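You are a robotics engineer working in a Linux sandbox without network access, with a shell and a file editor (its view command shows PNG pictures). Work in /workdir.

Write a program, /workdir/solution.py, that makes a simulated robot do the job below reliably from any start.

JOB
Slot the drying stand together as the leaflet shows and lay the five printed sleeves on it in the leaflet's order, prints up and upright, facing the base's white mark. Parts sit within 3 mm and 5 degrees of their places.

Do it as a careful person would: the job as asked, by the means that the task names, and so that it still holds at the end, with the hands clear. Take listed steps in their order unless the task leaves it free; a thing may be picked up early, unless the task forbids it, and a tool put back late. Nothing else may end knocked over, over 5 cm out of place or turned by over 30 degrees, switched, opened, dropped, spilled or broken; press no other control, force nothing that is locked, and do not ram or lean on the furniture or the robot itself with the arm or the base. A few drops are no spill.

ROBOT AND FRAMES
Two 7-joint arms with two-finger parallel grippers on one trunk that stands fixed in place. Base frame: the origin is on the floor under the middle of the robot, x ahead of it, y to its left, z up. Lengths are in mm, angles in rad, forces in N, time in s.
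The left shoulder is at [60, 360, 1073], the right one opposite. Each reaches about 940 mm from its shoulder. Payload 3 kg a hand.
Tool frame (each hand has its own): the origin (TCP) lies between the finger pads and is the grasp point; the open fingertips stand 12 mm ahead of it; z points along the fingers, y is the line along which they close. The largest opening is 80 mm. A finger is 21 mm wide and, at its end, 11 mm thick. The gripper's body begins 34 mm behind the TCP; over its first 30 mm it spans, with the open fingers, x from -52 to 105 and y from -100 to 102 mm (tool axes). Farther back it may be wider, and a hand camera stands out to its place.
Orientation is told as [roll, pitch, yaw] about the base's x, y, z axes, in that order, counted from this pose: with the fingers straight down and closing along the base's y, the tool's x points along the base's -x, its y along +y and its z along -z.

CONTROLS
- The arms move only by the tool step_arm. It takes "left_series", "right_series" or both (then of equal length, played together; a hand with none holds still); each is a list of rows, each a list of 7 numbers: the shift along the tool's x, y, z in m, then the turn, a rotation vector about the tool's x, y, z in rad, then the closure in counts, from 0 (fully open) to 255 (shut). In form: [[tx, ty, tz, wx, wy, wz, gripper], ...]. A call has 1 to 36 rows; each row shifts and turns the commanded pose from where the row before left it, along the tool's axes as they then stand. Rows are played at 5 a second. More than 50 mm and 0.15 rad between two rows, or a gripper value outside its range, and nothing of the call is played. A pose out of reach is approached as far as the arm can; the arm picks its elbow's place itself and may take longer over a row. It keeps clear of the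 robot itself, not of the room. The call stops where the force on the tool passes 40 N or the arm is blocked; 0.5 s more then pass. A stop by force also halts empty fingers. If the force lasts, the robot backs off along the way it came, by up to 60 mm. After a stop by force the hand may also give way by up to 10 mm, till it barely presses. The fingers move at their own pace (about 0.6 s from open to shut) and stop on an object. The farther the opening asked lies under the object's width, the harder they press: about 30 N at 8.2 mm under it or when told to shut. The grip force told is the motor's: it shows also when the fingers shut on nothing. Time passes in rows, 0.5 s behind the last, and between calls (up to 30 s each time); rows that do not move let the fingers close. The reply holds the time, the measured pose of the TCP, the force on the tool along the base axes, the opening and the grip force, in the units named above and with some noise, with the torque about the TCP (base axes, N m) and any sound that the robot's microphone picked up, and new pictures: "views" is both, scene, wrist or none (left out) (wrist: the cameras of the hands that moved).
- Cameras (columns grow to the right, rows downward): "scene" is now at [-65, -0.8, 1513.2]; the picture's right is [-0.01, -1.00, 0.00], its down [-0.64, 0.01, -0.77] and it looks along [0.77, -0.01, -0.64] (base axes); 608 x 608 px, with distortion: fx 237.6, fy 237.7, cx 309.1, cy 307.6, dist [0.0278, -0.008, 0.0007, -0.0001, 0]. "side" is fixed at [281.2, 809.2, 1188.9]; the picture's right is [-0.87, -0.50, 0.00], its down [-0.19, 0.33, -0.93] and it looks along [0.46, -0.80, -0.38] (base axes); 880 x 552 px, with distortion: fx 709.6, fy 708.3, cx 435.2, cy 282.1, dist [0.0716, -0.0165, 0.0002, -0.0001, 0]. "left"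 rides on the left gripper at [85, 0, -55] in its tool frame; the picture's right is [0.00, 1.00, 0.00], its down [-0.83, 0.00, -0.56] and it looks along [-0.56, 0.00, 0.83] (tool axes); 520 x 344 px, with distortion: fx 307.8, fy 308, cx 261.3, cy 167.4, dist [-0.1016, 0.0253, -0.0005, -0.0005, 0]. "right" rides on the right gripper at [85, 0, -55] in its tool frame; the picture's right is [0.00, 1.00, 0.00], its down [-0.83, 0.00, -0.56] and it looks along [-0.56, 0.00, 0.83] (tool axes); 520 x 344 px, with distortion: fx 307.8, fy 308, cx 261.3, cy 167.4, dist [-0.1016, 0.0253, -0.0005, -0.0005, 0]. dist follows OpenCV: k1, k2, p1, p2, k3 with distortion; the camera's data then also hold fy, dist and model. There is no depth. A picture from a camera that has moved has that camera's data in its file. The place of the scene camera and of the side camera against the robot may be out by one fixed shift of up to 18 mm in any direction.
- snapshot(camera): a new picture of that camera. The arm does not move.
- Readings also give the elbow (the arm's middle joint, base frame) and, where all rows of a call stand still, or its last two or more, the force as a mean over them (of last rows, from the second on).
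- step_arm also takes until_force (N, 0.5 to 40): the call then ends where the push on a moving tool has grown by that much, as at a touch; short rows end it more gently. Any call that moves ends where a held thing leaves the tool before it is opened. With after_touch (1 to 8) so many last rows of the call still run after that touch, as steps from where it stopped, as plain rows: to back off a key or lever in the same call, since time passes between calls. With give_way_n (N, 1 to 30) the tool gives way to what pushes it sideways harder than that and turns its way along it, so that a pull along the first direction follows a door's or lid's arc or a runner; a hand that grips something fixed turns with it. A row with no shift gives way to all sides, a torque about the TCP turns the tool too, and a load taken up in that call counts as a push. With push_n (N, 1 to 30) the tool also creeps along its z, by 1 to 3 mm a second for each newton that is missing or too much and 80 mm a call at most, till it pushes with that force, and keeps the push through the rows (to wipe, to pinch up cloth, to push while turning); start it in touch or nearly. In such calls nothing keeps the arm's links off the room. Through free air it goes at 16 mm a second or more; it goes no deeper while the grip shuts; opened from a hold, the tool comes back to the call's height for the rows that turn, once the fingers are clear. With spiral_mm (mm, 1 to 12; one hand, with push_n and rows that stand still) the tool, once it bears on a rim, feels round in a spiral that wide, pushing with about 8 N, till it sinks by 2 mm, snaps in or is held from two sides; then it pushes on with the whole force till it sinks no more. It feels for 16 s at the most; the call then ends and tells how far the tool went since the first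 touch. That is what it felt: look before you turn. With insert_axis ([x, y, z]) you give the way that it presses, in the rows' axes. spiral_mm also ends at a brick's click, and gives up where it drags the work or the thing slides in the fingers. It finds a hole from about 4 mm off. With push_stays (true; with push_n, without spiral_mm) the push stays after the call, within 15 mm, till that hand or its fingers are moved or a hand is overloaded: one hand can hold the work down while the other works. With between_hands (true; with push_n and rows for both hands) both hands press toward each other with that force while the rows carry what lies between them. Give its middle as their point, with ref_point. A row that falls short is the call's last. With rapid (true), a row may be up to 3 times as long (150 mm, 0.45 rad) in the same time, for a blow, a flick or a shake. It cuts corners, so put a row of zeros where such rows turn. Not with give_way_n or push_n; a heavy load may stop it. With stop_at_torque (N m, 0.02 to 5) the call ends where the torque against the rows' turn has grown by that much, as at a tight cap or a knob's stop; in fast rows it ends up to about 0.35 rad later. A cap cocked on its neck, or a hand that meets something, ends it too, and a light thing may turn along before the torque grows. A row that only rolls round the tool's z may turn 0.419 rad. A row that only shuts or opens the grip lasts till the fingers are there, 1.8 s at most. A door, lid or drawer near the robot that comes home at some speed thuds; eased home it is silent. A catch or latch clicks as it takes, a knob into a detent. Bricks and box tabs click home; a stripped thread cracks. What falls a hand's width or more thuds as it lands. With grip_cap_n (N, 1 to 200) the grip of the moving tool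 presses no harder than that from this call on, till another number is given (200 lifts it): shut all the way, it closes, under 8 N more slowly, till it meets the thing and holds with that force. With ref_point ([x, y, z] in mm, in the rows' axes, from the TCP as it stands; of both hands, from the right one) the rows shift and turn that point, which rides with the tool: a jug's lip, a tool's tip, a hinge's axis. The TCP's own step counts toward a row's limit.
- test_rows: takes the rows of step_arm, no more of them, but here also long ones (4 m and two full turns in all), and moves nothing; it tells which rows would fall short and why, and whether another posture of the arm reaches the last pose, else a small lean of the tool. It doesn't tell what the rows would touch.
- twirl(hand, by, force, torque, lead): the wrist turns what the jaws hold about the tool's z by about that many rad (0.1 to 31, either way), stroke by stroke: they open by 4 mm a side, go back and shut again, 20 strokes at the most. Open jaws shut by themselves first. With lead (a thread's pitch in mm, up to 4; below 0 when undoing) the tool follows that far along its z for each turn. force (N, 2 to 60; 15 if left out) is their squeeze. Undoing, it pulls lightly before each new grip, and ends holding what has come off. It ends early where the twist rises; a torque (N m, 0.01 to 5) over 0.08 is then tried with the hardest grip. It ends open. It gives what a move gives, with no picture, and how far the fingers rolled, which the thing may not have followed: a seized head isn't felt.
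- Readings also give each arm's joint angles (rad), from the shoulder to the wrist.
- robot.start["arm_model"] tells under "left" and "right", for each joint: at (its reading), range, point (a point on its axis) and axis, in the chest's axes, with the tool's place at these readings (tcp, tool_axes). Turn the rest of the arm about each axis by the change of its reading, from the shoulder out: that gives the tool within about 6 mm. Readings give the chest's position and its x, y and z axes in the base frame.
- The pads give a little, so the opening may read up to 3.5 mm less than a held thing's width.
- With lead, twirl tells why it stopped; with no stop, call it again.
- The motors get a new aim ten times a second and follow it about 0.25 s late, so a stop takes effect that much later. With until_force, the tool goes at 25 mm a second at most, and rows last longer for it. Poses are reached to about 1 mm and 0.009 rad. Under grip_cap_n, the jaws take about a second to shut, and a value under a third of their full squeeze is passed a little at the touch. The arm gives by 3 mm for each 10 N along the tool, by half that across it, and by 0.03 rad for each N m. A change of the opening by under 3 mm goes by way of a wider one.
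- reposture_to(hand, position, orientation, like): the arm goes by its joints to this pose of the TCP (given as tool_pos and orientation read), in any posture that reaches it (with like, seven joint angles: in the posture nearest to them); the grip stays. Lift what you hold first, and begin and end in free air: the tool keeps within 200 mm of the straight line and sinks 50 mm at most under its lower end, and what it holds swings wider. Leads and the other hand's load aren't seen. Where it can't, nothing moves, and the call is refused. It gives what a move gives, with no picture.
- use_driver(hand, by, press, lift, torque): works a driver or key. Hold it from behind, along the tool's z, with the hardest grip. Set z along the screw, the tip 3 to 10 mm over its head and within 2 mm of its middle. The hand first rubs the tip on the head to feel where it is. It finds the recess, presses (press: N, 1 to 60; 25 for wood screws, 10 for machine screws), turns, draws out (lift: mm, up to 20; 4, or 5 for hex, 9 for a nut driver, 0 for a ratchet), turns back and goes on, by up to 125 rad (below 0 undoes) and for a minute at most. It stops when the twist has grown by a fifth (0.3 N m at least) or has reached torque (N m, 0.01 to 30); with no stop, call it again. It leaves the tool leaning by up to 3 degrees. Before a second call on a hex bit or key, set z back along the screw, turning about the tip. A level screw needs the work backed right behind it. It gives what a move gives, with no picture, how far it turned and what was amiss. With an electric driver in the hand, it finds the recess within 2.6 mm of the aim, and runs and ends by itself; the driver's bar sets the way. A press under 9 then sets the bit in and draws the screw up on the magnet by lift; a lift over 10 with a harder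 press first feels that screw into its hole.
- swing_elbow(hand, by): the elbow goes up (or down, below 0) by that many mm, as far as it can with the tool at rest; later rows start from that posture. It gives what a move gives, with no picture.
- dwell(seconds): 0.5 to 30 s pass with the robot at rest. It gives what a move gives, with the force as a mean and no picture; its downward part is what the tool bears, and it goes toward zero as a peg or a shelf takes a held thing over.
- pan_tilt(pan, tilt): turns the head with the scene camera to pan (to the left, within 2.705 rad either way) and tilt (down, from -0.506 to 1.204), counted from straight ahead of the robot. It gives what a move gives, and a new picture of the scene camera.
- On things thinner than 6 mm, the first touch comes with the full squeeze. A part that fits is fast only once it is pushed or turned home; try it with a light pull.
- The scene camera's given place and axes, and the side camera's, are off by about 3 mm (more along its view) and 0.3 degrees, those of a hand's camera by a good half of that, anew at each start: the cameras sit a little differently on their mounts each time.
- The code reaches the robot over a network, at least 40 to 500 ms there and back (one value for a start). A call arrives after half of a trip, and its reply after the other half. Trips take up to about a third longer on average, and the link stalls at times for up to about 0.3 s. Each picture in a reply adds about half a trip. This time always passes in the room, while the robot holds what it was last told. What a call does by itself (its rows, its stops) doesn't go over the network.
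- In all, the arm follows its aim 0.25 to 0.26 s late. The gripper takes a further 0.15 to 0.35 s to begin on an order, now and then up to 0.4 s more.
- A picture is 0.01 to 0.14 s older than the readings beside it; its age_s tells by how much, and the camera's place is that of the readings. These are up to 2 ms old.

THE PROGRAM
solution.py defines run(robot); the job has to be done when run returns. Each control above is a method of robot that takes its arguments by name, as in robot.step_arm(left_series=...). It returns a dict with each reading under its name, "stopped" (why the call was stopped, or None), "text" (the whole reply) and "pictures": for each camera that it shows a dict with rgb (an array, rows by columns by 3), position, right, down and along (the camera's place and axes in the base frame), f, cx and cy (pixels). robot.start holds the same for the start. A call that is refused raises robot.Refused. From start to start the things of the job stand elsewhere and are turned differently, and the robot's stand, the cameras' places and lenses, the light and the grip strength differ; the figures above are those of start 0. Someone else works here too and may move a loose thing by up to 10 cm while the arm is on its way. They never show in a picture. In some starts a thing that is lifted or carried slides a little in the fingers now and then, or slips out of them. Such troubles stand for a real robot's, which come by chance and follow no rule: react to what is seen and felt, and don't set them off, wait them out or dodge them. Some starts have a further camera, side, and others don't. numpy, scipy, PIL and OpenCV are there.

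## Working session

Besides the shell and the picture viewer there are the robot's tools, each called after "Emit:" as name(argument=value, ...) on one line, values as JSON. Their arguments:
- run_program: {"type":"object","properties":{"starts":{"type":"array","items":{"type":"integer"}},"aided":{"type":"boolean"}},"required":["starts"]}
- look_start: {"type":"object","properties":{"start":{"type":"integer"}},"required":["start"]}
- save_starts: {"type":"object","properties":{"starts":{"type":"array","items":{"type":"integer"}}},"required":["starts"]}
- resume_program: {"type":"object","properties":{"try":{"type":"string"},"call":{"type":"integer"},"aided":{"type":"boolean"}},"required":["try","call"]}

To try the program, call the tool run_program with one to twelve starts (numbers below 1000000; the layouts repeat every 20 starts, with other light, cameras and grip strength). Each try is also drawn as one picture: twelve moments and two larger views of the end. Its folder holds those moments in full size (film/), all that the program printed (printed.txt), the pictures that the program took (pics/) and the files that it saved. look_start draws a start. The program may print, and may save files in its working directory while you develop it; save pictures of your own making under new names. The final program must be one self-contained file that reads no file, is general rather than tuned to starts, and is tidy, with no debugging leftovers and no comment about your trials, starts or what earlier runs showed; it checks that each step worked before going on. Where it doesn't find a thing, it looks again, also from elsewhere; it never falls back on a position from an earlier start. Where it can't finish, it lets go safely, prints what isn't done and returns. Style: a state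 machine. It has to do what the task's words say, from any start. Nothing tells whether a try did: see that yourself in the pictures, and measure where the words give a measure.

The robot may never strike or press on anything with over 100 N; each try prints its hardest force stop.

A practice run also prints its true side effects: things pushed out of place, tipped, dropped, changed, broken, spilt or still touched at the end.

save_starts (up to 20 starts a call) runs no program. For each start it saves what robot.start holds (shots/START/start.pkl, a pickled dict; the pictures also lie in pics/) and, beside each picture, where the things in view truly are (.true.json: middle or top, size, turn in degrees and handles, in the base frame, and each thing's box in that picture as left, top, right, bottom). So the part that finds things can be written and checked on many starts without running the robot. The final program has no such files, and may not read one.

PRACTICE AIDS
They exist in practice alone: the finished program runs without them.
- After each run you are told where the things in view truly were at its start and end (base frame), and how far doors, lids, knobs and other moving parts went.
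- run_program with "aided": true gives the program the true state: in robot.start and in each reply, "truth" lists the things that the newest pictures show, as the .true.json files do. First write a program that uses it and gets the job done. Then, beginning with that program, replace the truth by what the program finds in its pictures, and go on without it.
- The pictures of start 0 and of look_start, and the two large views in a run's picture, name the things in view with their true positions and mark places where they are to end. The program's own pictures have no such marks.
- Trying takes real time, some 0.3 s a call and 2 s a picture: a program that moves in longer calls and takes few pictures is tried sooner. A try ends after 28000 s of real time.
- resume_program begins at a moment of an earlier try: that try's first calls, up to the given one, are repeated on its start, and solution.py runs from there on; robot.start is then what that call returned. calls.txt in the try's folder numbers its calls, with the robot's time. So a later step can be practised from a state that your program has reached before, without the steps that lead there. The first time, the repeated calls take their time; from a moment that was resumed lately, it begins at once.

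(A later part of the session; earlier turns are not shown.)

Emit:
run_program(starts=[160,189,192,193,194,195,196,197], aided=true)

```text
start 160: the program ran to its end; ended at 1245 s after 644 calls; force stops 0; side effects: none; picture: runs/045_start160/film.png
truly, at the start (base frame, mm): stand base middle [730.0, -9.0, 753.0], turned -4.0 degrees; cross bearer middle [762.0, 274.0, 772.0], turned 0.0 degrees; cross bearer middle [762.0, 238.0, 772.0], turned 0.0 degrees; cross bearer middle [762.0, 202.0, 772.0], turned 0.0 degrees; toothed rail middle [762.0, 346.0, 776.0], turned 0.0 degrees; side guard middle [762.0, 418.0, 776.0], turned 0.0 degrees; toothed rail middle [762.0, 310.0, 776.0], turned 0.0 degrees; side guard middle [762.0, 382.0, 776.0], turned 0.0 degrees; orange printed sleeve middle [842.0, -330.0, 759.0], turned -93.0 degrees; green printed sleeve middle [639.0, -318.0, 759.0], turned -93.0 degrees; purple printed sleeve middle [910.0, -333.0, 759.0], turned -93.0 degrees; red printed sleeve middle [775.0, -326.0, 759.0], turned -93.0 degrees; blue printed sleeve middle [707.0, -322.0, 759.0], turned -93.0 degrees; slat board middle [762.0, 310.0, 749.0], turned -90.0 degrees
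truly, at the end (base frame, mm): stand base middle [675.0, -9.0, 753.0], turned -4.0 degrees; cross bearer middle [668.0, -108.0, 779.0], turned -4.0 degrees; cross bearer middle [675.0, -9.0, 779.0], turned -4.0 degrees; cross bearer middle [682.0, 91.0, 779.0], turned -4.0 degrees; toothed rail middle [745.0, -14.0, 803.0], turned 86.0 degrees; side guard middle [808.0, -18.0, 803.0], turned -94.0 degrees; toothed rail middle [605.0, -4.0, 803.0], turned 86.0 degrees; side guard middle [543.0, 1.0, 803.0], turned -94.0 degrees; orange printed sleeve middle [842.0, -330.0, 759.0], turned -93.0 degrees; green printed sleeve middle [639.0, -318.0, 759.0], turned -93.0 degrees; purple printed sleeve middle [910.0, -333.0, 759.0], turned -93.0 degrees; red printed sleeve middle [775.0, -326.0, 759.0], turned -93.0 degrees; blue printed sleeve middle [707.0, -322.0, 759.0], turned -93.0 degrees
carry: the bearer has left the fingers
carry: the bearer has left the fingers
shove: the bearer has to be moved
shove: the bearer has to be moved
shove: the bearer has to be moved
shove: the bearer has to be moved
shove: the bearer has to be moved
shove: the bearer has to be moved
shove: the bearer has to be moved
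carry: the bearer has left the fingers
carry: the bearer has left the fingers
carry: the rail has left the fingers
carry: the rail has left the fingers
all done

start 189: the program ran to its end; ended at 649 s after 379 calls; force stops 0; side effects: none; picture: runs/045_start189/film.png
truly, at the start (base frame, mm): stand base middle [497.0, -46.0, 753.0], turned -86.0 degrees; cross bearer middle [512.0, 224.0, 772.0], turned 0.0 degrees; cross bearer middle [512.0, 188.0, 772.0], turned 0.0 degrees; cross bearer middle [512.0, 152.0, 772.0], turned 0.0 degrees; toothed rail middle [512.0, 296.0, 776.0], turned 0.0 degrees; side guard middle [512.0, 368.0, 776.0], turned 0.0 degrees; toothed rail middle [512.0, 260.0, 776.0], turned 0.0 degrees; side guard middle [512.0, 332.0, 776.0], turned 0.0 degrees; orange printed sleeve middle [592.0, -386.0, 759.0], turned -92.0 degrees; green printed sleeve middle [388.0, -378.0, 759.0], turned -92.0 degrees; purple printed sleeve middle [660.0, -389.0, 759.0], turned -92.0 degrees; red printed sleeve middle [524.0, -384.0, 759.0], turned -92.0 degrees; blue printed sleeve middle [456.0, -381.0, 759.0], turned -92.0 degrees; sleeve board middle [524.0, -384.0, 749.0], turned -92.0 degrees; slat board middle [512.0, 260.0, 749.0], turned -90.0 degrees; leaflet middle [824.0, -37.0, 873.0], turned -87.0 degrees
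truly, at the end (base frame, mm): stand base middle [498.0, -46.0, 753.0], turned -86.0 degrees; cross bearer middle [398.0, -53.0, 779.0], turned -86.0 degrees; cross bearer middle [498.0, -46.0, 779.0], turned -86.0 degrees; cross bearer middle [598.0, -40.0, 779.0], turned -86.0 degrees; toothed rail middle [502.0, -116.0, 803.0], turned 4.0 degrees; side guard middle [507.0, -179.0, 803.0], turned 4.0 degrees; toothed rail middle [493.0, 23.0, 803.0], turned 4.0 degrees; side guard middle [489.0, 87.0, 803.0], turned 4.0 degrees; orange printed sleeve middle [592.0, -386.0, 759.0], turned -92.0 degrees; green printed sleeve middle [388.0, -378.0, 759.0], turned -92.0 degrees; purple printed sleeve middle [660.0, -389.0, 759.0], turned -92.0 degrees; red printed sleeve middle [524.0, -384.0, 759.0], turned -92.0 degrees; blue printed sleeve middle [456.0, -381.0, 759.0], turned -92.0 degrees; sleeve board middle [524.0, -384.0, 749.0], turned -92.0 degrees; slat board middle [512.0, 260.0, 749.0], turned -90.0 degrees; green t-shirt middle [548.0, 588.0, 766.0]
carry: the bearer has left the fingers
carry: the bearer has left the fingers
carry: the guard has left the fingers
carry: the guard has left the fingers
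all done

start 192: the program ran to its end; ended at 688 s after 373 calls; force stops 0; side effects: none; picture: runs/045_start192/film.png
truly, at the start (base frame, mm): stand base middle [591.0, 154.0, 753.0], turned -90.0 degrees; cross bearer middle [577.0, 420.0, 772.0], turned -2.0 degrees; cross bearer middle [576.0, 384.0, 772.0], turned -2.0 degrees; cross bearer middle [575.0, 348.0, 772.0], turned -2.0 degrees; toothed rail middle [579.0, 492.0, 776.0], turned -2.0 degrees; side guard middle [581.0, 564.0, 776.0], turned -2.0 degrees; toothed rail middle [578.0, 456.0, 776.0], turned -2.0 degrees; side guard middle [580.0, 528.0, 776.0], turned -2.0 degrees; orange printed sleeve middle [629.0, -162.0, 759.0], turned -85.0 degrees; green printed sleeve middle [426.0, -181.0, 759.0], turned -85.0 degrees; purple printed sleeve middle [697.0, -156.0, 759.0], turned -85.0 degrees; red printed sleeve middle [562.0, -168.0, 759.0], turned -85.0 degrees; blue printed sleeve middle [494.0, -175.0, 759.0], turned -85.0 degrees; sleeve board middle [562.0, -168.0, 749.0], turned -85.0 degrees; green t-shirt middle [598.0, 787.0, 766.0]
truly, at the end (base frame, mm): stand base middle [590.0, 154.0, 753.0], turned -90.0 degrees; cross bearer middle [491.0, 154.0, 779.0], turned 90.0 degrees; cross bearer middle [590.0, 154.0, 779.0], turned -90.0 degrees; cross bearer middle [691.0, 153.0, 779.0], turned -90.0 degrees; toothed rail middle [590.0, 83.0, 803.0], turned 0.0 degrees; side guard middle [590.0, 21.0, 803.0], turned 0.0 degrees; toothed rail middle [591.0, 224.0, 803.0], turned 0.0 degrees; side guard middle [591.0, 286.0, 803.0], turned 0.0 degrees; orange printed sleeve middle [629.0, -162.0, 759.0], turned -85.0 degrees; green printed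 sleeve middle [426.0, -181.0, 759.0], turned -85.0 degrees; purple printed sleeve middle [697.0, -156.0, 759.0], turned -85.0 degrees; red printed sleeve middle [562.0, -168.0, 759.0], turned -85.0 degrees; blue printed sleeve middle [494.0, -175.0, 759.0], turned -85.0 degrees; slat board middle [578.0, 456.0, 749.0], turned -92.0 degrees
carry: the bearer has left the fingers
carry: the bearer has left the fingers
carry: the rail has left the fingers
carry: the guard has left the fingers
all done

start 193: the program ran to its end; ended at 960 s after 555 calls; force stops 0; side effects: none; picture: runs/045_start193/film.png
truly, at the start (base frame, mm): stand base middle [556.0, -6.0, 753.0], turned -86.0 degrees; cross bearer middle [576.0, 271.0, 772.0], turned -2.0 degrees; cross bearer middle [575.0, 235.0, 772.0], turned -2.0 degrees; cross bearer middle [573.0, 199.0, 772.0], turned -2.0 degrees; toothed rail middle [579.0, 343.0, 776.0], turned -2.0 degrees; side guard middle [581.0, 414.0, 776.0], turned -2.0 degrees; toothed rail middle [577.0, 307.0, 776.0], turned -2.0 degrees; side guard middle [580.0, 379.0, 776.0], turned -2.0 degrees; orange printed sleeve middle [617.0, -323.0, 759.0], turned -87.0 degrees; green printed sleeve middle [413.0, -332.0, 759.0], turned -87.0 degrees; purple printed sleeve middle [685.0, -319.0, 759.0], turned -87.0 degrees; red printed sleeve middle [549.0, -326.0, 759.0], turned -87.0 degrees; blue printed sleeve middle [481.0, -329.0, 759.0], turned -87.0 degrees; sleeve board middle [549.0, -326.0, 749.0], turned -87.0 degrees; slat board middle [577.0, 307.0, 749.0], turned -92.0 degrees; leaflet middle [862.0, 23.0, 873.0], turned -91.0 degrees
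truly, at the end (base frame, mm): stand base middle [556.0, -6.0, 753.0], turned -86.0 degrees; cross bearer middle [456.0, -13.0, 779.0], turned -86.0 degrees; cross bearer middle [556.0, -7.0, 779.0], turned -86.0 degrees; cross bearer middle [656.0, 0.0, 779.0], turned -86.0 degrees; toothed rail middle [561.0, -76.0, 803.0], turned 4.0 degrees; side guard middle [565.0, -139.0, 803.0], turned -176.0 degrees; toothed rail middle [551.0, 64.0, 803.0], turned 4.0 degrees; side guard middle [547.0, 126.0, 803.0], turned -176.0 degrees; orange printed sleeve middle [617.0, -323.0, 759.0], turned -87.0 degrees; green printed sleeve middle [413.0, -332.0, 759.0], turned -87.0 degrees; purple printed sleeve middle [685.0, -319.0, 759.0], turned -87.0 degrees; red printed sleeve middle [549.0, -326.0, 759.0], turned -87.0 degrees; blue printed sleeve middle [481.0, -329.0, 759.0], turned -87.0 degrees; sleeve board middle [549.0, -326.0, 749.0], turned -87.0 degrees; slat board middle [578.0, 306.0, 749.0], turned -92.0 degrees
carry: the bearer has left the fingers
carry: the rail has left the fingers
carry: the rail has left the fingers
carry: the guard has left the fingers
shove: the guard has to be moved
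shove: the guard has to be moved
pick: the guard has left the fingers
shove: the guard has to be moved
shove: the guard has to be moved
carry: the guard has left the fingers
all done

start 194: the program ran to its end; ended at 1156 s after 650 calls; force stops 0; side effects: none; picture: runs/045_start194/film.png
truly, at the start (base frame, mm): stand base middle [517.0, -2.0, 753.0], turned -93.0 degrees; cross bearer middle [512.0, 274.0, 772.0], turned 0.0 degrees; cross bearer middle [512.0, 238.0, 772.0], turned 0.0 degrees; cross bearer middle [512.0, 202.0, 772.0], turned 0.0 degrees; toothed rail middle [512.0, 346.0, 776.0], turned 0.0 degrees; side guard middle [512.0, 418.0, 776.0], turned 0.0 degrees; toothed rail middle [512.0, 310.0, 776.0], turned 0.0 degrees; side guard middle [512.0, 382.0, 776.0], turned 0.0 degrees; orange printed sleeve middle [567.0, -340.0, 759.0], turned -93.0 degrees; green printed sleeve middle [363.0, -330.0, 759.0], turned -93.0 degrees; purple printed sleeve middle [635.0, -343.0, 759.0], turned -93.0 degrees; red printed sleeve middle [499.0, -337.0, 759.0], turned -93.0 degrees; blue printed sleeve middle [431.0, -333.0, 759.0], turned -93.0 degrees; sleeve board middle [499.0, -337.0, 749.0], turned -93.0 degrees; slat board middle [512.0, 310.0, 749.0], turned -90.0 degrees; leaflet middle [841.0, -9.0, 873.0], turned -88.0 degrees
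truly, at the end (base frame, mm): stand base middle [517.0, -2.0, 753.0], turned -93.0 degrees; cross bearer middle [417.0, 3.0, 779.0], turned 87.0 degrees; cross bearer middle [517.0, -2.0, 779.0], turned 87.0 degrees; cross bearer middle [617.0, -7.0, 779.0], turned -93.0 degrees; toothed rail middle [513.0, -72.0, 803.0], turned -3.0 degrees; side guard middle [512.0, 418.0, 776.0], turned 0.0 degrees; toothed rail middle [521.0, 68.0, 803.0], turned -3.0 degrees; side guard middle [456.0, 175.0, 759.0], turned -4.0 degrees; orange printed sleeve middle [567.0, -340.0, 759.0], turned -93.0 degrees; green printed sleeve middle [363.0, -330.0, 759.0], turned -93.0 degrees; purple printed sleeve middle [635.0, -343.0, 759.0], turned -93.0 degrees; red printed sleeve middle [499.0, -337.0, 759.0], turned -93.0 degrees; blue printed sleeve middle [431.0, -333.0, 759.0], turned -93.0 degrees; sleeve board middle [499.0, -337.0, 749.0], turned -93.0 degrees; slat board middle [512.0, 310.0, 749.0], turned -90.0 degrees
carry: the bearer has left the fingers
carry: the bearer has left the fingers
carry: the bearer has left the fingers
carry: the bearer has left the fingers
carry: the rail has left the fingers
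carry: the guard has left the fingers
shove: the guard has to be moved
pick: the guard has left the fingers
pick: the guard has left the fingers
pick: the fingers have missed the guard
pick: the fingers have met something beside the guard
shove: the guard has to be moved
shove: the guard has to be moved
pick: the guard has left the fingers
pick: the fingers have missed the guard
pick: the fingers have met something beside the guard
shove: the guard has to be moved
too many setbacks in a row
not done: guard, guard

start 195: the program ran to its end; ended at 1095 s after 631 calls; force stops 1, the hardest at 40 N; side effects: none; picture: runs/045_start195/film.png
truly, at the start (base frame, mm): stand base middle [480.0, 60.0, 753.0], turned -88.0 degrees; cross bearer middle [462.0, 324.0, 772.0], turned 0.0 degrees; cross bearer middle [462.0, 288.0, 772.0], turned 0.0 degrees; cross bearer middle [462.0, 252.0, 772.0], turned 0.0 degrees; toothed rail middle [462.0, 396.0, 776.0], turned 0.0 degrees; side guard middle [462.0, 468.0, 776.0], turned 0.0 degrees; toothed rail middle [462.0, 360.0, 776.0], turned 0.0 degrees; side guard middle [462.0, 432.0, 776.0], turned 0.0 degrees; orange printed sleeve middle [542.0, -258.0, 759.0], turned -90.0 degrees; green printed sleeve middle [338.0, -260.0, 759.0], turned -90.0 degrees; purple printed sleeve middle [610.0, -258.0, 759.0], turned -90.0 degrees; red printed sleeve middle [474.0, -259.0, 759.0], turned -90.0 degrees; blue printed sleeve middle [406.0, -260.0, 759.0], turned -90.0 degrees; sleeve board middle [474.0, -259.0, 749.0], turned -90.0 degrees; slat board middle [462.0, 360.0, 749.0], turned -90.0 degrees; leaflet middle [793.0, 67.0, 873.0], turned -84.0 degrees
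truly, at the end (base frame, mm): stand base middle [480.0, 60.0, 753.0], turned -88.0 degrees; cross bearer middle [380.0, 57.0, 779.0], turned -88.0 degrees; cross bearer middle [480.0, 60.0, 779.0], turned -88.0 degrees; cross bearer middle [580.0, 64.0, 779.0], turned -88.0 degrees; toothed rail middle [482.0, -10.0, 803.0], turned 2.0 degrees; side guard middle [485.0, -73.0, 803.0], turned -178.0 degrees; toothed rail middle [478.0, 130.0, 803.0], turned 2.0 degrees; side guard middle [475.0, 193.0, 803.0], turned 2.0 degrees; orange printed sleeve middle [542.0, -258.0, 759.0], turned -90.0 degrees; green printed sleeve middle [338.0, -260.0, 759.0], turned -90.0 degrees; purple printed sleeve middle [610.0, -258.0, 759.0], turned -90.0 degrees; red printed sleeve middle [474.0, -259.0, 759.0], turned -90.0 degrees; blue printed sleeve middle [406.0, -260.0, 759.0], turned -90.0 degrees; slat board middle [462.0, 358.0, 749.0], turned -90.0 degrees; sleeve board middle [474.0, -259.0, 749.0], turned -90.0 degrees
carry: the bearer has left the fingers
carry: the bearer has left the fingers
carry: the rail has left the fingers
carry: the rail has left the fingers
carry: the guard has left the fingers
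carry: the guard has left the fingers
pick: the fingers have met something beside the guard
pick: the fingers have met something beside the guard
pick: the fingers have met something beside the guard
shove: the guard has to be moved
shove: the guard has to be moved
shove: the guard has to be moved
shove: the guard has to be moved
shove: the guard has to be moved
all done

start 196: the program ran to its end; ended at 617 s after 394 calls; force stops 0; side effects: none; picture: runs/045_start196/film.png
truly, at the start (base frame, mm): stand base middle [469.0, 64.0, 753.0], turned -89.0 degrees; cross bearer middle [462.0, 324.0, 772.0], turned 0.0 degrees; cross bearer middle [462.0, 288.0, 772.0], turned 0.0 degrees; cross bearer middle [462.0, 252.0, 772.0], turned 0.0 degrees; toothed rail middle [462.0, 396.0, 776.0], turned 0.0 degrees; side guard middle [462.0, 468.0, 776.0], turned 0.0 degrees; toothed rail middle [462.0, 360.0, 776.0], turned 0.0 degrees; side guard middle [462.0, 432.0, 776.0], turned 0.0 degrees; orange printed sleeve middle [523.0, -256.0, 759.0], turned -96.0 degrees; green printed sleeve middle [320.0, -236.0, 759.0], turned -96.0 degrees; purple printed sleeve middle [590.0, -263.0, 759.0], turned -96.0 degrees; red printed sleeve middle [455.0, -249.0, 759.0], turned -96.0 degrees; blue printed sleeve middle [387.0, -243.0, 759.0], turned -96.0 degrees; slat board middle [462.0, 360.0, 749.0], turned -90.0 degrees; sleeve board middle [455.0, -249.0, 749.0], turned -96.0 degrees; leaflet middle [781.0, 51.0, 873.0], turned -86.0 degrees
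truly, at the end (base frame, mm): stand base middle [469.0, 64.0, 753.0], turned -89.0 degrees; cross bearer middle [369.0, 62.0, 779.0], turned -89.0 degrees; cross bearer middle [469.0, 64.0, 779.0], turned -89.0 degrees; cross bearer middle [569.0, 66.0, 779.0], turned -89.0 degrees; toothed rail middle [471.0, -6.0, 803.0], turned 1.0 degrees; side guard middle [472.0, -69.0, 803.0], turned 1.0 degrees; toothed rail middle [468.0, 134.0, 803.0], turned 1.0 degrees; side guard middle [467.0, 197.0, 803.0], turned 1.0 degrees; orange printed sleeve middle [523.0, -256.0, 759.0], turned -96.0 degrees; green printed sleeve middle [320.0, -236.0, 759.0], turned -96.0 degrees; purple printed sleeve middle [590.0, -263.0, 759.0], turned -96.0 degrees; red printed sleeve middle [455.0, -249.0, 759.0], turned -96.0 degrees; blue printed sleeve middle [387.0, -243.0, 759.0], turned -96.0 degrees; slat board middle [462.0, 360.0, 749.0], turned -90.0 degrees; sleeve board middle [455.0, -249.0, 749.0], turned -96.0 degrees
carry: the bearer has left the fingers
carry: the bearer has left the fingers
carry: the rail has left the fingers
carry: the guard has left the fingers
all done

start 197: the program ran to its end; ended at 1180 s after 579 calls; force stops 0; side effects: none; picture: runs/045_start197/film.png
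truly, at the start (base frame, mm): stand base middle [528.0, 102.0, 753.0], turned -90.0 degrees; cross bearer middle [511.0, 373.0, 772.0], turned -2.0 degrees; cross bearer middle [510.0, 337.0, 772.0], turned -2.0 degrees; cross bearer middle [509.0, 301.0, 772.0], turned -2.0 degrees; toothed rail middle [513.0, 445.0, 776.0], turned -2.0 degrees; side guard middle [516.0, 517.0, 776.0], turned -2.0 degrees; toothed rail middle [512.0, 409.0, 776.0], turned -2.0 degrees; side guard middle [514.0, 481.0, 776.0], turned -2.0 degrees; orange printed sleeve middle [575.0, -241.0, 759.0], turned -94.0 degrees; green printed sleeve middle [371.0, -228.0, 759.0], turned -94.0 degrees; purple printed sleeve middle [643.0, -245.0, 759.0], turned -94.0 degrees; red printed sleeve middle [507.0, -236.0, 759.0], turned -94.0 degrees; blue printed sleeve middle [439.0, -232.0, 759.0], turned -94.0 degrees; slat board middle [512.0, 409.0, 749.0], turned -92.0 degrees; sleeve board middle [507.0, -236.0, 749.0], turned -94.0 degrees; leaflet middle [844.0, 127.0, 873.0], turned -86.0 degrees
truly, at the end (base frame, mm): stand base middle [525.0, 103.0, 753.0], turned -90.0 degrees; cross bearer middle [425.0, 103.0, 779.0], turned 90.0 degrees; cross bearer middle [525.0, 103.0, 779.0], turned 90.0 degrees; cross bearer middle [625.0, 103.0, 779.0], turned 90.0 degrees; toothed rail middle [525.0, 33.0, 803.0], turned 0.0 degrees; side guard middle [525.0, -30.0, 803.0], turned 0.0 degrees; toothed rail middle [525.0, 173.0, 803.0], turned 0.0 degrees; side guard middle [526.0, 236.0, 803.0], turned 0.0 degrees; orange printed sleeve middle [575.0, -241.0, 759.0], turned -94.0 degrees; green printed sleeve middle [371.0, -228.0, 759.0], turned -94.0 degrees; purple printed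 sleeve middle [643.0, -245.0, 759.0], turned -94.0 degrees; red printed sleeve middle [507.0, -236.0, 759.0], turned -94.0 degrees; blue printed sleeve middle [439.0, -232.0, 759.0], turned -94.0 degrees; slat board middle [511.0, 409.0, 749.0], turned -92.0 degrees; sleeve board middle [507.0, -236.0, 749.0], turned -94.0 degrees
carry: the bearer has left the fingers
carry: the bearer has left the fingers
carry: the bearer has left the fingers
shove: the bearer has to be moved
shove: the bearer has to be moved
shove: the bearer has to be moved
shove: the rail has to be moved
shove: the rail has to be moved
carry: the rail has left the fingers
carry: the guard has left the fingers
carry: the guard has left the fingers
all done
```

```bash
cd /workdir && cp -r src /tmp/src_v10 && cat src/z_debug.py | head -60 && wc -l src/*.py && grep -v "best_fit\|truth\|NEW" runs/045_start194/log.txt | tail -80 | cut -c1-220
```

```text
class Debug:
    def __init__(s): s.f = None; s.n = 0; s.last = {}; s.job = None; s.calls = 0
    def begin(s, robot):
        import time
        s.f = open('log.txt', 'w', buffering=1); s.robot = robot; s.t0 = time.time(); s.last = robot.start
        np.set_printoptions(suppress=True, linewidth=250, precision=3, legacy='1.25')
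        for name in ('step_arm', 'snapshot', 'test_rows', 'pan_tilt', 'dwell', 'reposture_to', 'swing_elbow'):
            def wrapped(f=getattr(robot, name), name=name, **k):
                if name == 'step_arm': s.sabotage(k)
                r = f(**k); s.calls += 1
                for h in ('left', 'right'):
                    if h + '_elbow' in r and abs(r[h + '_elbow'][1]) > s.wide + 10: s.wide = abs(r[h + '_elbow'][1]); s.say('  ELBOW', h, r[h + '_elbow'])
                if 'truth' in r and r['truth']: s.note(r['truth'])
                if name == 'step_arm': s.last = r
                if name == 'test_rows' and 'every row' not in r['text']: s.say('test_rows', r['text'][:200])
                return r
            setattr(robot, name, wrapped)
    SLATS_ONLY = True; BACK = (); backed = []; true = []; seen = {}; wide = 400; fresh = False; rng = None; DROP = 0.6; MOVE = 0.0; moved = None; dropped = None
    def sabotage(s, k):
        if not s.DROP or s.now is not State.CARRY or not s.fresh: return
        if s.rng is None: s.rng = np.random.default_rng(int(abs(s.robot.start['left_tool_pos'][0] * 10 + s.robot.start['right_force'][0] * 1000))); s.dropped = set(); s.first = s.rng.integers(0, 4) * (not s.SLATS_ONLY)
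        hand = s.job.route.hand; rows = k.get(hand.name + '_series'); n = len(s.job.bench.fixed)
        if not rows or len(rows) < 5: return
        s.fresh = False
        if n < s.first or n in s.dropped or (s.dropped and s.rng.random() > s.DROP): return
        s.dropped.add(n); at = int(s.rng.integers(0, min(len(rows) - 2, 2 if s.SLATS_ONLY else 4 if s.rng.random() < 0.75 else 99))); s.say('INJECT', s.job.part.name, at, len(rows))
        rows += [[0.] * 6 + rows[0][6:] for _ in range(6)]
        for row in rows[at:at + 3]: row[6] = max(int((80 - hand.opening - 5) * 255 / 80), 0)
        del rows[at + 7:]
    FLIP = 0.0; flipped = None
    def flip(s, job):
        b, part, hand = job.bench, job.part, job.route.hand
        if not s.FLIP or part.shape is not SLEEVE or job.route.place is None: return
        if s.flipped is None: s.frng = np.random.default_rng(int(abs(s.robot.start['left_tool_pos'][0] * 10 + s.robot.start['right_force'][0] * 1000))); s.flipped = set(); s.ffirst = s.frng.integers(7, 11)
        n = len(b.fixed); r = s.frng
        if n < s.ffirst or n in s.flipped: return
        first = not s.flipped; s.flipped.add(n)
        if not first and r.random() > s.FLIP: return
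        taker = b.other(hand); s.say('INJECT flip', part.name)
        offer = next(offers(b, hand, part, job.route.grip._replace(held=inverse(hand.hold))))
        b.travel(hand, offer @ inverse(hand.hold))
        x = inverse(hand.hold)[0, 3]; x += -40 if x > 5 else 40
        g = next(g for g in (OVERTURN @ shift(x, 0, 4.5) @ turn('z', f) @ FINGERS_DOWN for f in (0, np.pi)) if taker.reaches(part.pose @ g))
        t = part.pose @ g; taker.width = 58
        taker.fly([t @ shift(z=-140)]); taker.move(t @ shift(z=-30)); taker.settle(t @ shift(z=-25), 1.0); taker.feel(t, 5)
        taker.grasp(part, Grip(0, g, g, 44., 58, 10))
        hand.release(hand.opening + 12); hand.move(hand.aim @ shift(z=-30), hand.aim @ shift(z=-130), stride=15)
        for _ in range(200):
            side = r.choice([-1, -1, -1, 0, 1, 1]); c = b.base.middle + [r.uniform(-60, 60), side * r.uniform(230, 330), 0]; c[2] = 850 if side == 0 else 800
            t = shift(*c) @ turn('z', r.uniform(-3, 3)) @ FINGERS_DOWN
            if b.roomy(taker, t, c) and leeway(taker, t) > 10 and gap(gripper(t, 60) + [part.at(t @ taker.hold)], b.besides(part)) > 5: break
        b.travel(taker, t); taker.release(60); taker.move(raised(t, 60))
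        part.pose = part.pose @ OVERTURN @ shift(*r.normal(0, 25, 2))
        job.lose(part)
        raise Setback('injected flip')
    def mover(s, job, state):
        if s.moved is None: s.mrng = np.random.default_rng(int(abs(s.robot.start['left_tool_pos'][0] * 10 + s.robot.start['right_force'][0] * 1000))); s.moved = set()
        b = job.bench; n = len(b.fixed); r = s.mrng
    18 src/a_head.py
    57 src/b_geometry.py
   187 src/c_shapes.py
   325 src/d_vision.py
   316 src/e_hand.py
   460 src/f_bench.py
   372 src/g_plan.py
   376 src/h_job.py
   131 src/z_debug.py
  2242 total
     #584 left n=1 to [ 345.1  260.5 1013.8] err [ 0.  -0.2  0.2] [ 0.12 -0.03 -0.17] F[-0.8, -0.1, -0.2] open 79.9 g0.1    
     #586 left n=11 to [ 345.6  185.9 1066.4] err [-0.  -0.4 -0. ] [ 0.24 -0.31  0.13] F[-0.5, 0.1, 0.8] open 79.9 g0.2    
     #587 left n=1 to [ 345.6  185.5 1066.4] err [-0.1  0.1 -0.2] [-0.06  0.1  -0.13] F[0.4, 0.2, 1.0] open 79.9 g0.0    
     #589 left n=13 to [ 363.7  201.8 1016.1] err [-0.2  0.4 -1.2] [-0.18  0.36 -0.3 ] F[0.5, 0.6, 0.1] open 79.9 g0.2    
     #590 left n=1 to [ 363.5  202.2 1015. ] err [-0.5 -0.5 -0.2] [-0.05 -0.08  0.06] F[-0.4, -0.1, 0.4] open 79.9 g0.1    
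     #592 left n=15 to [ 348.7  177.4 1015.7] err [ 0.4 -0.8  0.7] [ 0.16 -0.23  0.42] F[0.3, 0.1, 0.0] open 79.9 g0.1    
     #593 left n=9 to [ 339.7  162.5 1016.1] err [-0.   0.2  0.7] [-0.11 -0.05 -0.01] F[0.7, -0.8, 0.1] open 79.9 g0.1    
     #594 left n=1 to [ 339.7  162.6 1016.3] err [-0.   0.   0.5] [-0.11 -0.08 -0.27] F[-0.4, 0.3, 0.0] open 79.9 g0.0    
   stand (517.0,-2.1,767.3|-93.2,0.0) 0.83
   sought guard (454.8,153.0,743.1|178.0,54.1) 0.91 989
   gone []
CHOOSE guard call=594 t=1036.3 wall=941
PLAN guard call=594 t=1036.3 wall=941
   plan guard left pass grip [115.   0.  28.] [[0.99, 0.11, 0.06], [0.12, -0.88, -0.47]] 63 slack [76, 150]
PICK guard call=595 t=1036.3 wall=945
     #596 left n=13 to [347.5 171.3 818.2] err [-0.9 -1.8  1. ] [ 0.16  0.06 -0.46] F[0.5, 0.0, -0.3] open 63.2 g0.0    
     #597 left n=1 to [346.6 169.5 819.2] err [-0.1 -0.   0. ] [-0.06  0.    0.06] F[-0.4, -0.2, -0.3] open 63.2 g0.0    
   refit guard [-0.81 0.45 0.26|-0.10 0.01 -0.11] 0.83
     #598 left n=11 to [342.3 178.6 766.8] err [ 1.5 -0.6  8.3] [-0.74 -0.05  0.1 ] F[-1.1, 0.7, 0.8] open 63.2 g0.1 {'until_force': 5} stopped in row 11 (left hand): the force on the tool changed by as much as was asked
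   SETBACK pick: the fingers have met something beside the guard
RECOVER guard call=598 t=1052.7 wall=949
     #599 left n=3 to [343.8 178.  775.1] err [ 0.1 -0.2  0.2] [ 0.23 -0.12 -0.03] F[-1.2, 1.2, 0.8] open 68.9 g0.1    
     #600 left n=4 to [347.7 173.5 809.6] err [ 0.8 -1.4  0. ] [ 0.51 -0.01 -0.06] F[0.3, -0.8, 0.9] open 68.9 g0.1    
     #601 right n=3 to [ 320.9 -379.9 1079.3] err [ 0.  -0.3 -0.3] [-0.11  0.06  0.23] F[-1.1, -1.3, 0.0] open 80.1 g0.1    
CHOOSE guard call=601 t=1057.1 wall=953
FIND guard call=601 t=1057.1 wall=953
     #603 left n=7 to [371.9 150.4 984.8] err [-0.  -0.9  1. ] [0.26 0.12 0.21] F[-0.1, -0.3, -0.4] open 80.1 g0.0    
     #604 left n=2 to [ 383.8  139.2 1013.5] err [ 0.4 -0.2 -1.3] [ 0.01 -0.14  0.01] F[0.2, -0.1, 0.1] open 80.1 g0.0    
     #605 left n=1 to [ 384.   139.1 1012.8] err [-0.  -0.1 -0.4] [-0.02 -0.14 -0.1 ] F[-0.5, -0.1, -0.3] open 80.1 g0.1    
     #607 left n=11 to [ 446.3  180.2 1066.4] err [-0.1  0.7 -0.1] [-0.25 -0.04  0.27] F[0.2, 0.1, -0.3] open 80.1 g0.1    
     #608 left n=1 to [ 446.2  180.9 1066.3] err [-0.1  0.1 -0.2] [ 0.09 -0.04  0.07] F[0.2, -0.5, -0.8] open 80.1 g0.1    
     #610 left n=13 to [ 462.5  198.  1016.1] err [-1.4 -1.   0.9] [-0.04  0.12 -0.47] F[1.3, 0.0, 0.3] open 80.1 g0.0    
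     #611 left n=1 to [ 461.2  197.1 1016.9] err [-0.1  0.2 -0.2] [-0.    0.01  0.19] F[1.1, -0.2, 0.1] open 80.1 g0.1    
     #613 left n=15 to [ 449.9  171.6 1016.4] err [ 0.2  1.2 -0.1] [ 0.39 -0.37  0.15] F[-0.1, 0.3, 0.2] open 80.1 g0.1    
     #614 left n=9 to [ 443.1  156.4 1016.1] err [ 0.1  0.5 -0.6] [-0.1  -0.06  0.33] F[-0.3, 0.3, -0.2] open 80.1 g0.0    
     #615 left n=1 to [ 443.1  156.5 1015.9] err [ 0.   0.4 -0.3] [-0.07 -0.04  0.01] F[-0.1, -0.6, 0.1] open 80.1 g0.1    
   stand (517.1,-2.2,767.3|-93.2,0.0) 0.86
   sought guard (454.7,153.1,742.8|-2.0,53.8) 0.84 878
   gone []
CHOOSE guard call=615 t=1076.2 wall=973
PLAN guard call=615 t=1076.2 wall=973
   plan guard left pass grip [-80.   0.  28.] [[-1.0, 0.0, -0.0], [0.0, 0.88, -0.47]] 63 slack [72, 161]
     #617 left n=11 to [ 320.  380. 1080.] err [ 0.3  1.  -3.1] [-0.23 -0.11 -0.4 ] F[0.4, -0.1, -0.3] open 80.1 g0.1    
SHOVE guard call=618 t=1093.1 wall=985
   shove right guard [ 1.5 43.  -0. ] (316.0,138.4,773.3|-92.0,180.0) False
   SETBACK shove: the guard has to be moved
     #619 right n=2 to [ 320.2 -305.9 1057.6] err [ 0.4  1.5 -1.1] [-0.17  0.21  0.31] F[-0.3, 0.2, -0.6] open 0.0 g19.9    
     #620 right n=1 to [ 319.9 -268.8 1046.7] err [-1.9 -0.9 -1.1] [-0.27 -0.1  -0.28] F[-0.7, 0.1, 0.0] open 0.0 g20.3    
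     swing [-152.3, -343.9, 1319.8] [ 0.04  -0.951  0.291  2.894  0.25   1.182 -0.208] [-0.01 -0.    0.01 -0.    0.01  0.   -0.01] 1096.9
     #622 right n=14 to [316.  138.4 808.3] err [-2.   1.5  0.5] [-0.    0.    0.22] F[0.6, -0.4, -0.2] open 0.0 g20.5    
     #623 right n=1 to [316.  138.4 798.3] err [ 1.4 -0.7 -0.3] [-0.11  0.    0.11] F[0.0, -0.3, -0.7] open 0.0 g19.7    
     #624 right n=1 to [316.  138.4 798.3] err [ 0.2 -0.6 -0.1] [-0.   -0.11 -0.35] F[0.2, 0.2, -0.8] open 0.0 g20.1    
     #625 right n=9 to [316.  138.4 773.3] err [ 0.1 -0.1 -0.5] [-0.   -0.11 -0.3 ] F[0.4, 0.3, 0.6] open 0.0 g21.4 {'until_force': 3}   
     #626 right n=9 to [317.6 181.3 773.1] err [-0.3 -0.5  0.3] [-0.11  0.05 -0.23] F[0.9, 0.0, 0.3] open 0.0 g20.1 {'until_force': 4}   
     #627 right n=1 to [317.2 176.9 773.3] err [0.8 0.7 0.6] [ 0.08 -0.1   0.05] F[0.4, 0.1, -0.1] open 0.0 g20.6    
     #628 right n=4 to [317.3 177.  808.3] err [ 0.5  0.7 -0.9] [ 0.07 -0.1  -0.07] F[0.8, -0.5, -0.2] open 0.0 g20.2    
FIND guard call=628 t=1109.2 wall=995
     #629 right n=15 to [ 319.5 -268.5 1049.5] err [ 1.1 -1.8 -0.4] [0.6  0.43 0.35] F[0.2, -0.3, 0.1] open 0.0 g20.4    
     #630 right n=3 to [ 320. -380. 1080.] err [0.7 1.9 1.5] [-0.12 -0.4  -0.29] F[0.5, 0.3, 0.4] open 0.0 g19.9    
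     #632 left n=15 to [ 437.6  264.8 1026.2] err [ 0.9 -0.3  1.8] [0.45 0.18 0.41] F[0.1, -0.5, 0.2] open 80.1 g0.1    
     #633 left n=3 to [ 461.   241.6 1016.1] err [0.5 0.6 1.1] [-0.22 -0.18 -0.04] F[0.2, -0.9, -0.1] open 80.1 g0.0    
     #634 left n=1 to [ 461.3  241.9 1016.7] err [-0.1  0.5  0.6] [-0.16 -0.12  0.08] F[0.0, 0.7, 0.5] open 80.1 g0.0    
     #636 left n=15 to [ 451.5  214.7 1016.3] err [-0.6  0.2 -1.1] [0.17 0.2  0.02] F[-0.9, 0.2, -0.2] open 80.1 g0.0    
     #637 left n=9 to [ 445.6  198.3 1016.1] err [-0.7 -0.3  0.3] [-0.19  0.11  0.09] F[-0.3, -0.6, -0.1] open 80.1 g0.0    
     #638 left n=1 to [ 445.4  198.2 1016.2] err [-0.3 -0.2  0.3] [-0.13  0.08 -0.11] F[-0.8, -1.1, 0.7] open 80.1 g0.0    
     #640 left n=14 to [ 385.   244.3 1004.7] err [ 0.1  0.4 -0.3] [-0.13 -0.03 -0.24] F[-0.8, 0.7, -1.1] open 80.1 g0.0    
     #641 left n=1 to [ 385.1  244.7 1004.4] err [ 0.3 -0.4 -0.2] [-0.02 -0.05  0.29] F[-0.9, -0.5, 0.0] open 80.1 g0.1    
     #643 left n=8 to [ 430.9  295.4 1013.5] err [-0.7 -1.2  0.4] [-0.22  0.05  0.1 ] F[0.1, -0.3, -0.9] open 80.1 g0.1    
     #644 left n=1 to [ 430.2  294.2 1013.9] err [-0.3  0.1 -0.1] [ 0.15 -0.07  0.33] F[1.1, -0.1, 0.1] open 80.1 g0.1    
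   stand (517.2,-2.2,767.3|-93.1,0.0) 0.83
   sought guard (454.7,152.5,743.2|-3.5,54.6) 0.92 999
   gone []
CHOOSE guard call=644 t=1134.6 wall=1020
PLAN guard call=644 t=1134.6 wall=1020
   plan guard left pass grip [-115.    0.   28.] [[-1.0, 0.0, -0.0], [0.0, 0.88, -0.47]] 63 slack [33, 146]
LEAVE guard call=646 t=1134.6 wall=1030
     #647 left n=3 to [ 430.2  294.2 1013.9] err [-0.2  0.1 -0.1] [ 0.15 -0.07  0.33] F[0.6, 0.1, -0.5] open 80.1 g0.1    
     #648 left n=4 to [ 431.5  290.7 1048.7] err [0.5 1.1 0.1] [ 0.04 -0.11  0.27] F[0.1, 0.9, -0.2] open 80.1 g0.1    
     #649 right n=3 to [ 320.7 -378.1 1081.5] err [ 0.1  0.1 -0.1] [-0.29  0.    0.11] F[-0.1, 0.1, 0.1] open 6.1 g0.2    
     #650 left n=12 to [ 320.  380. 1080.] err [ 0.2  0.7 -0.7] [ 0.23 -0.29 -0.17] F[0.0, -0.3, 0.3] open 80.1 g0.0    
```

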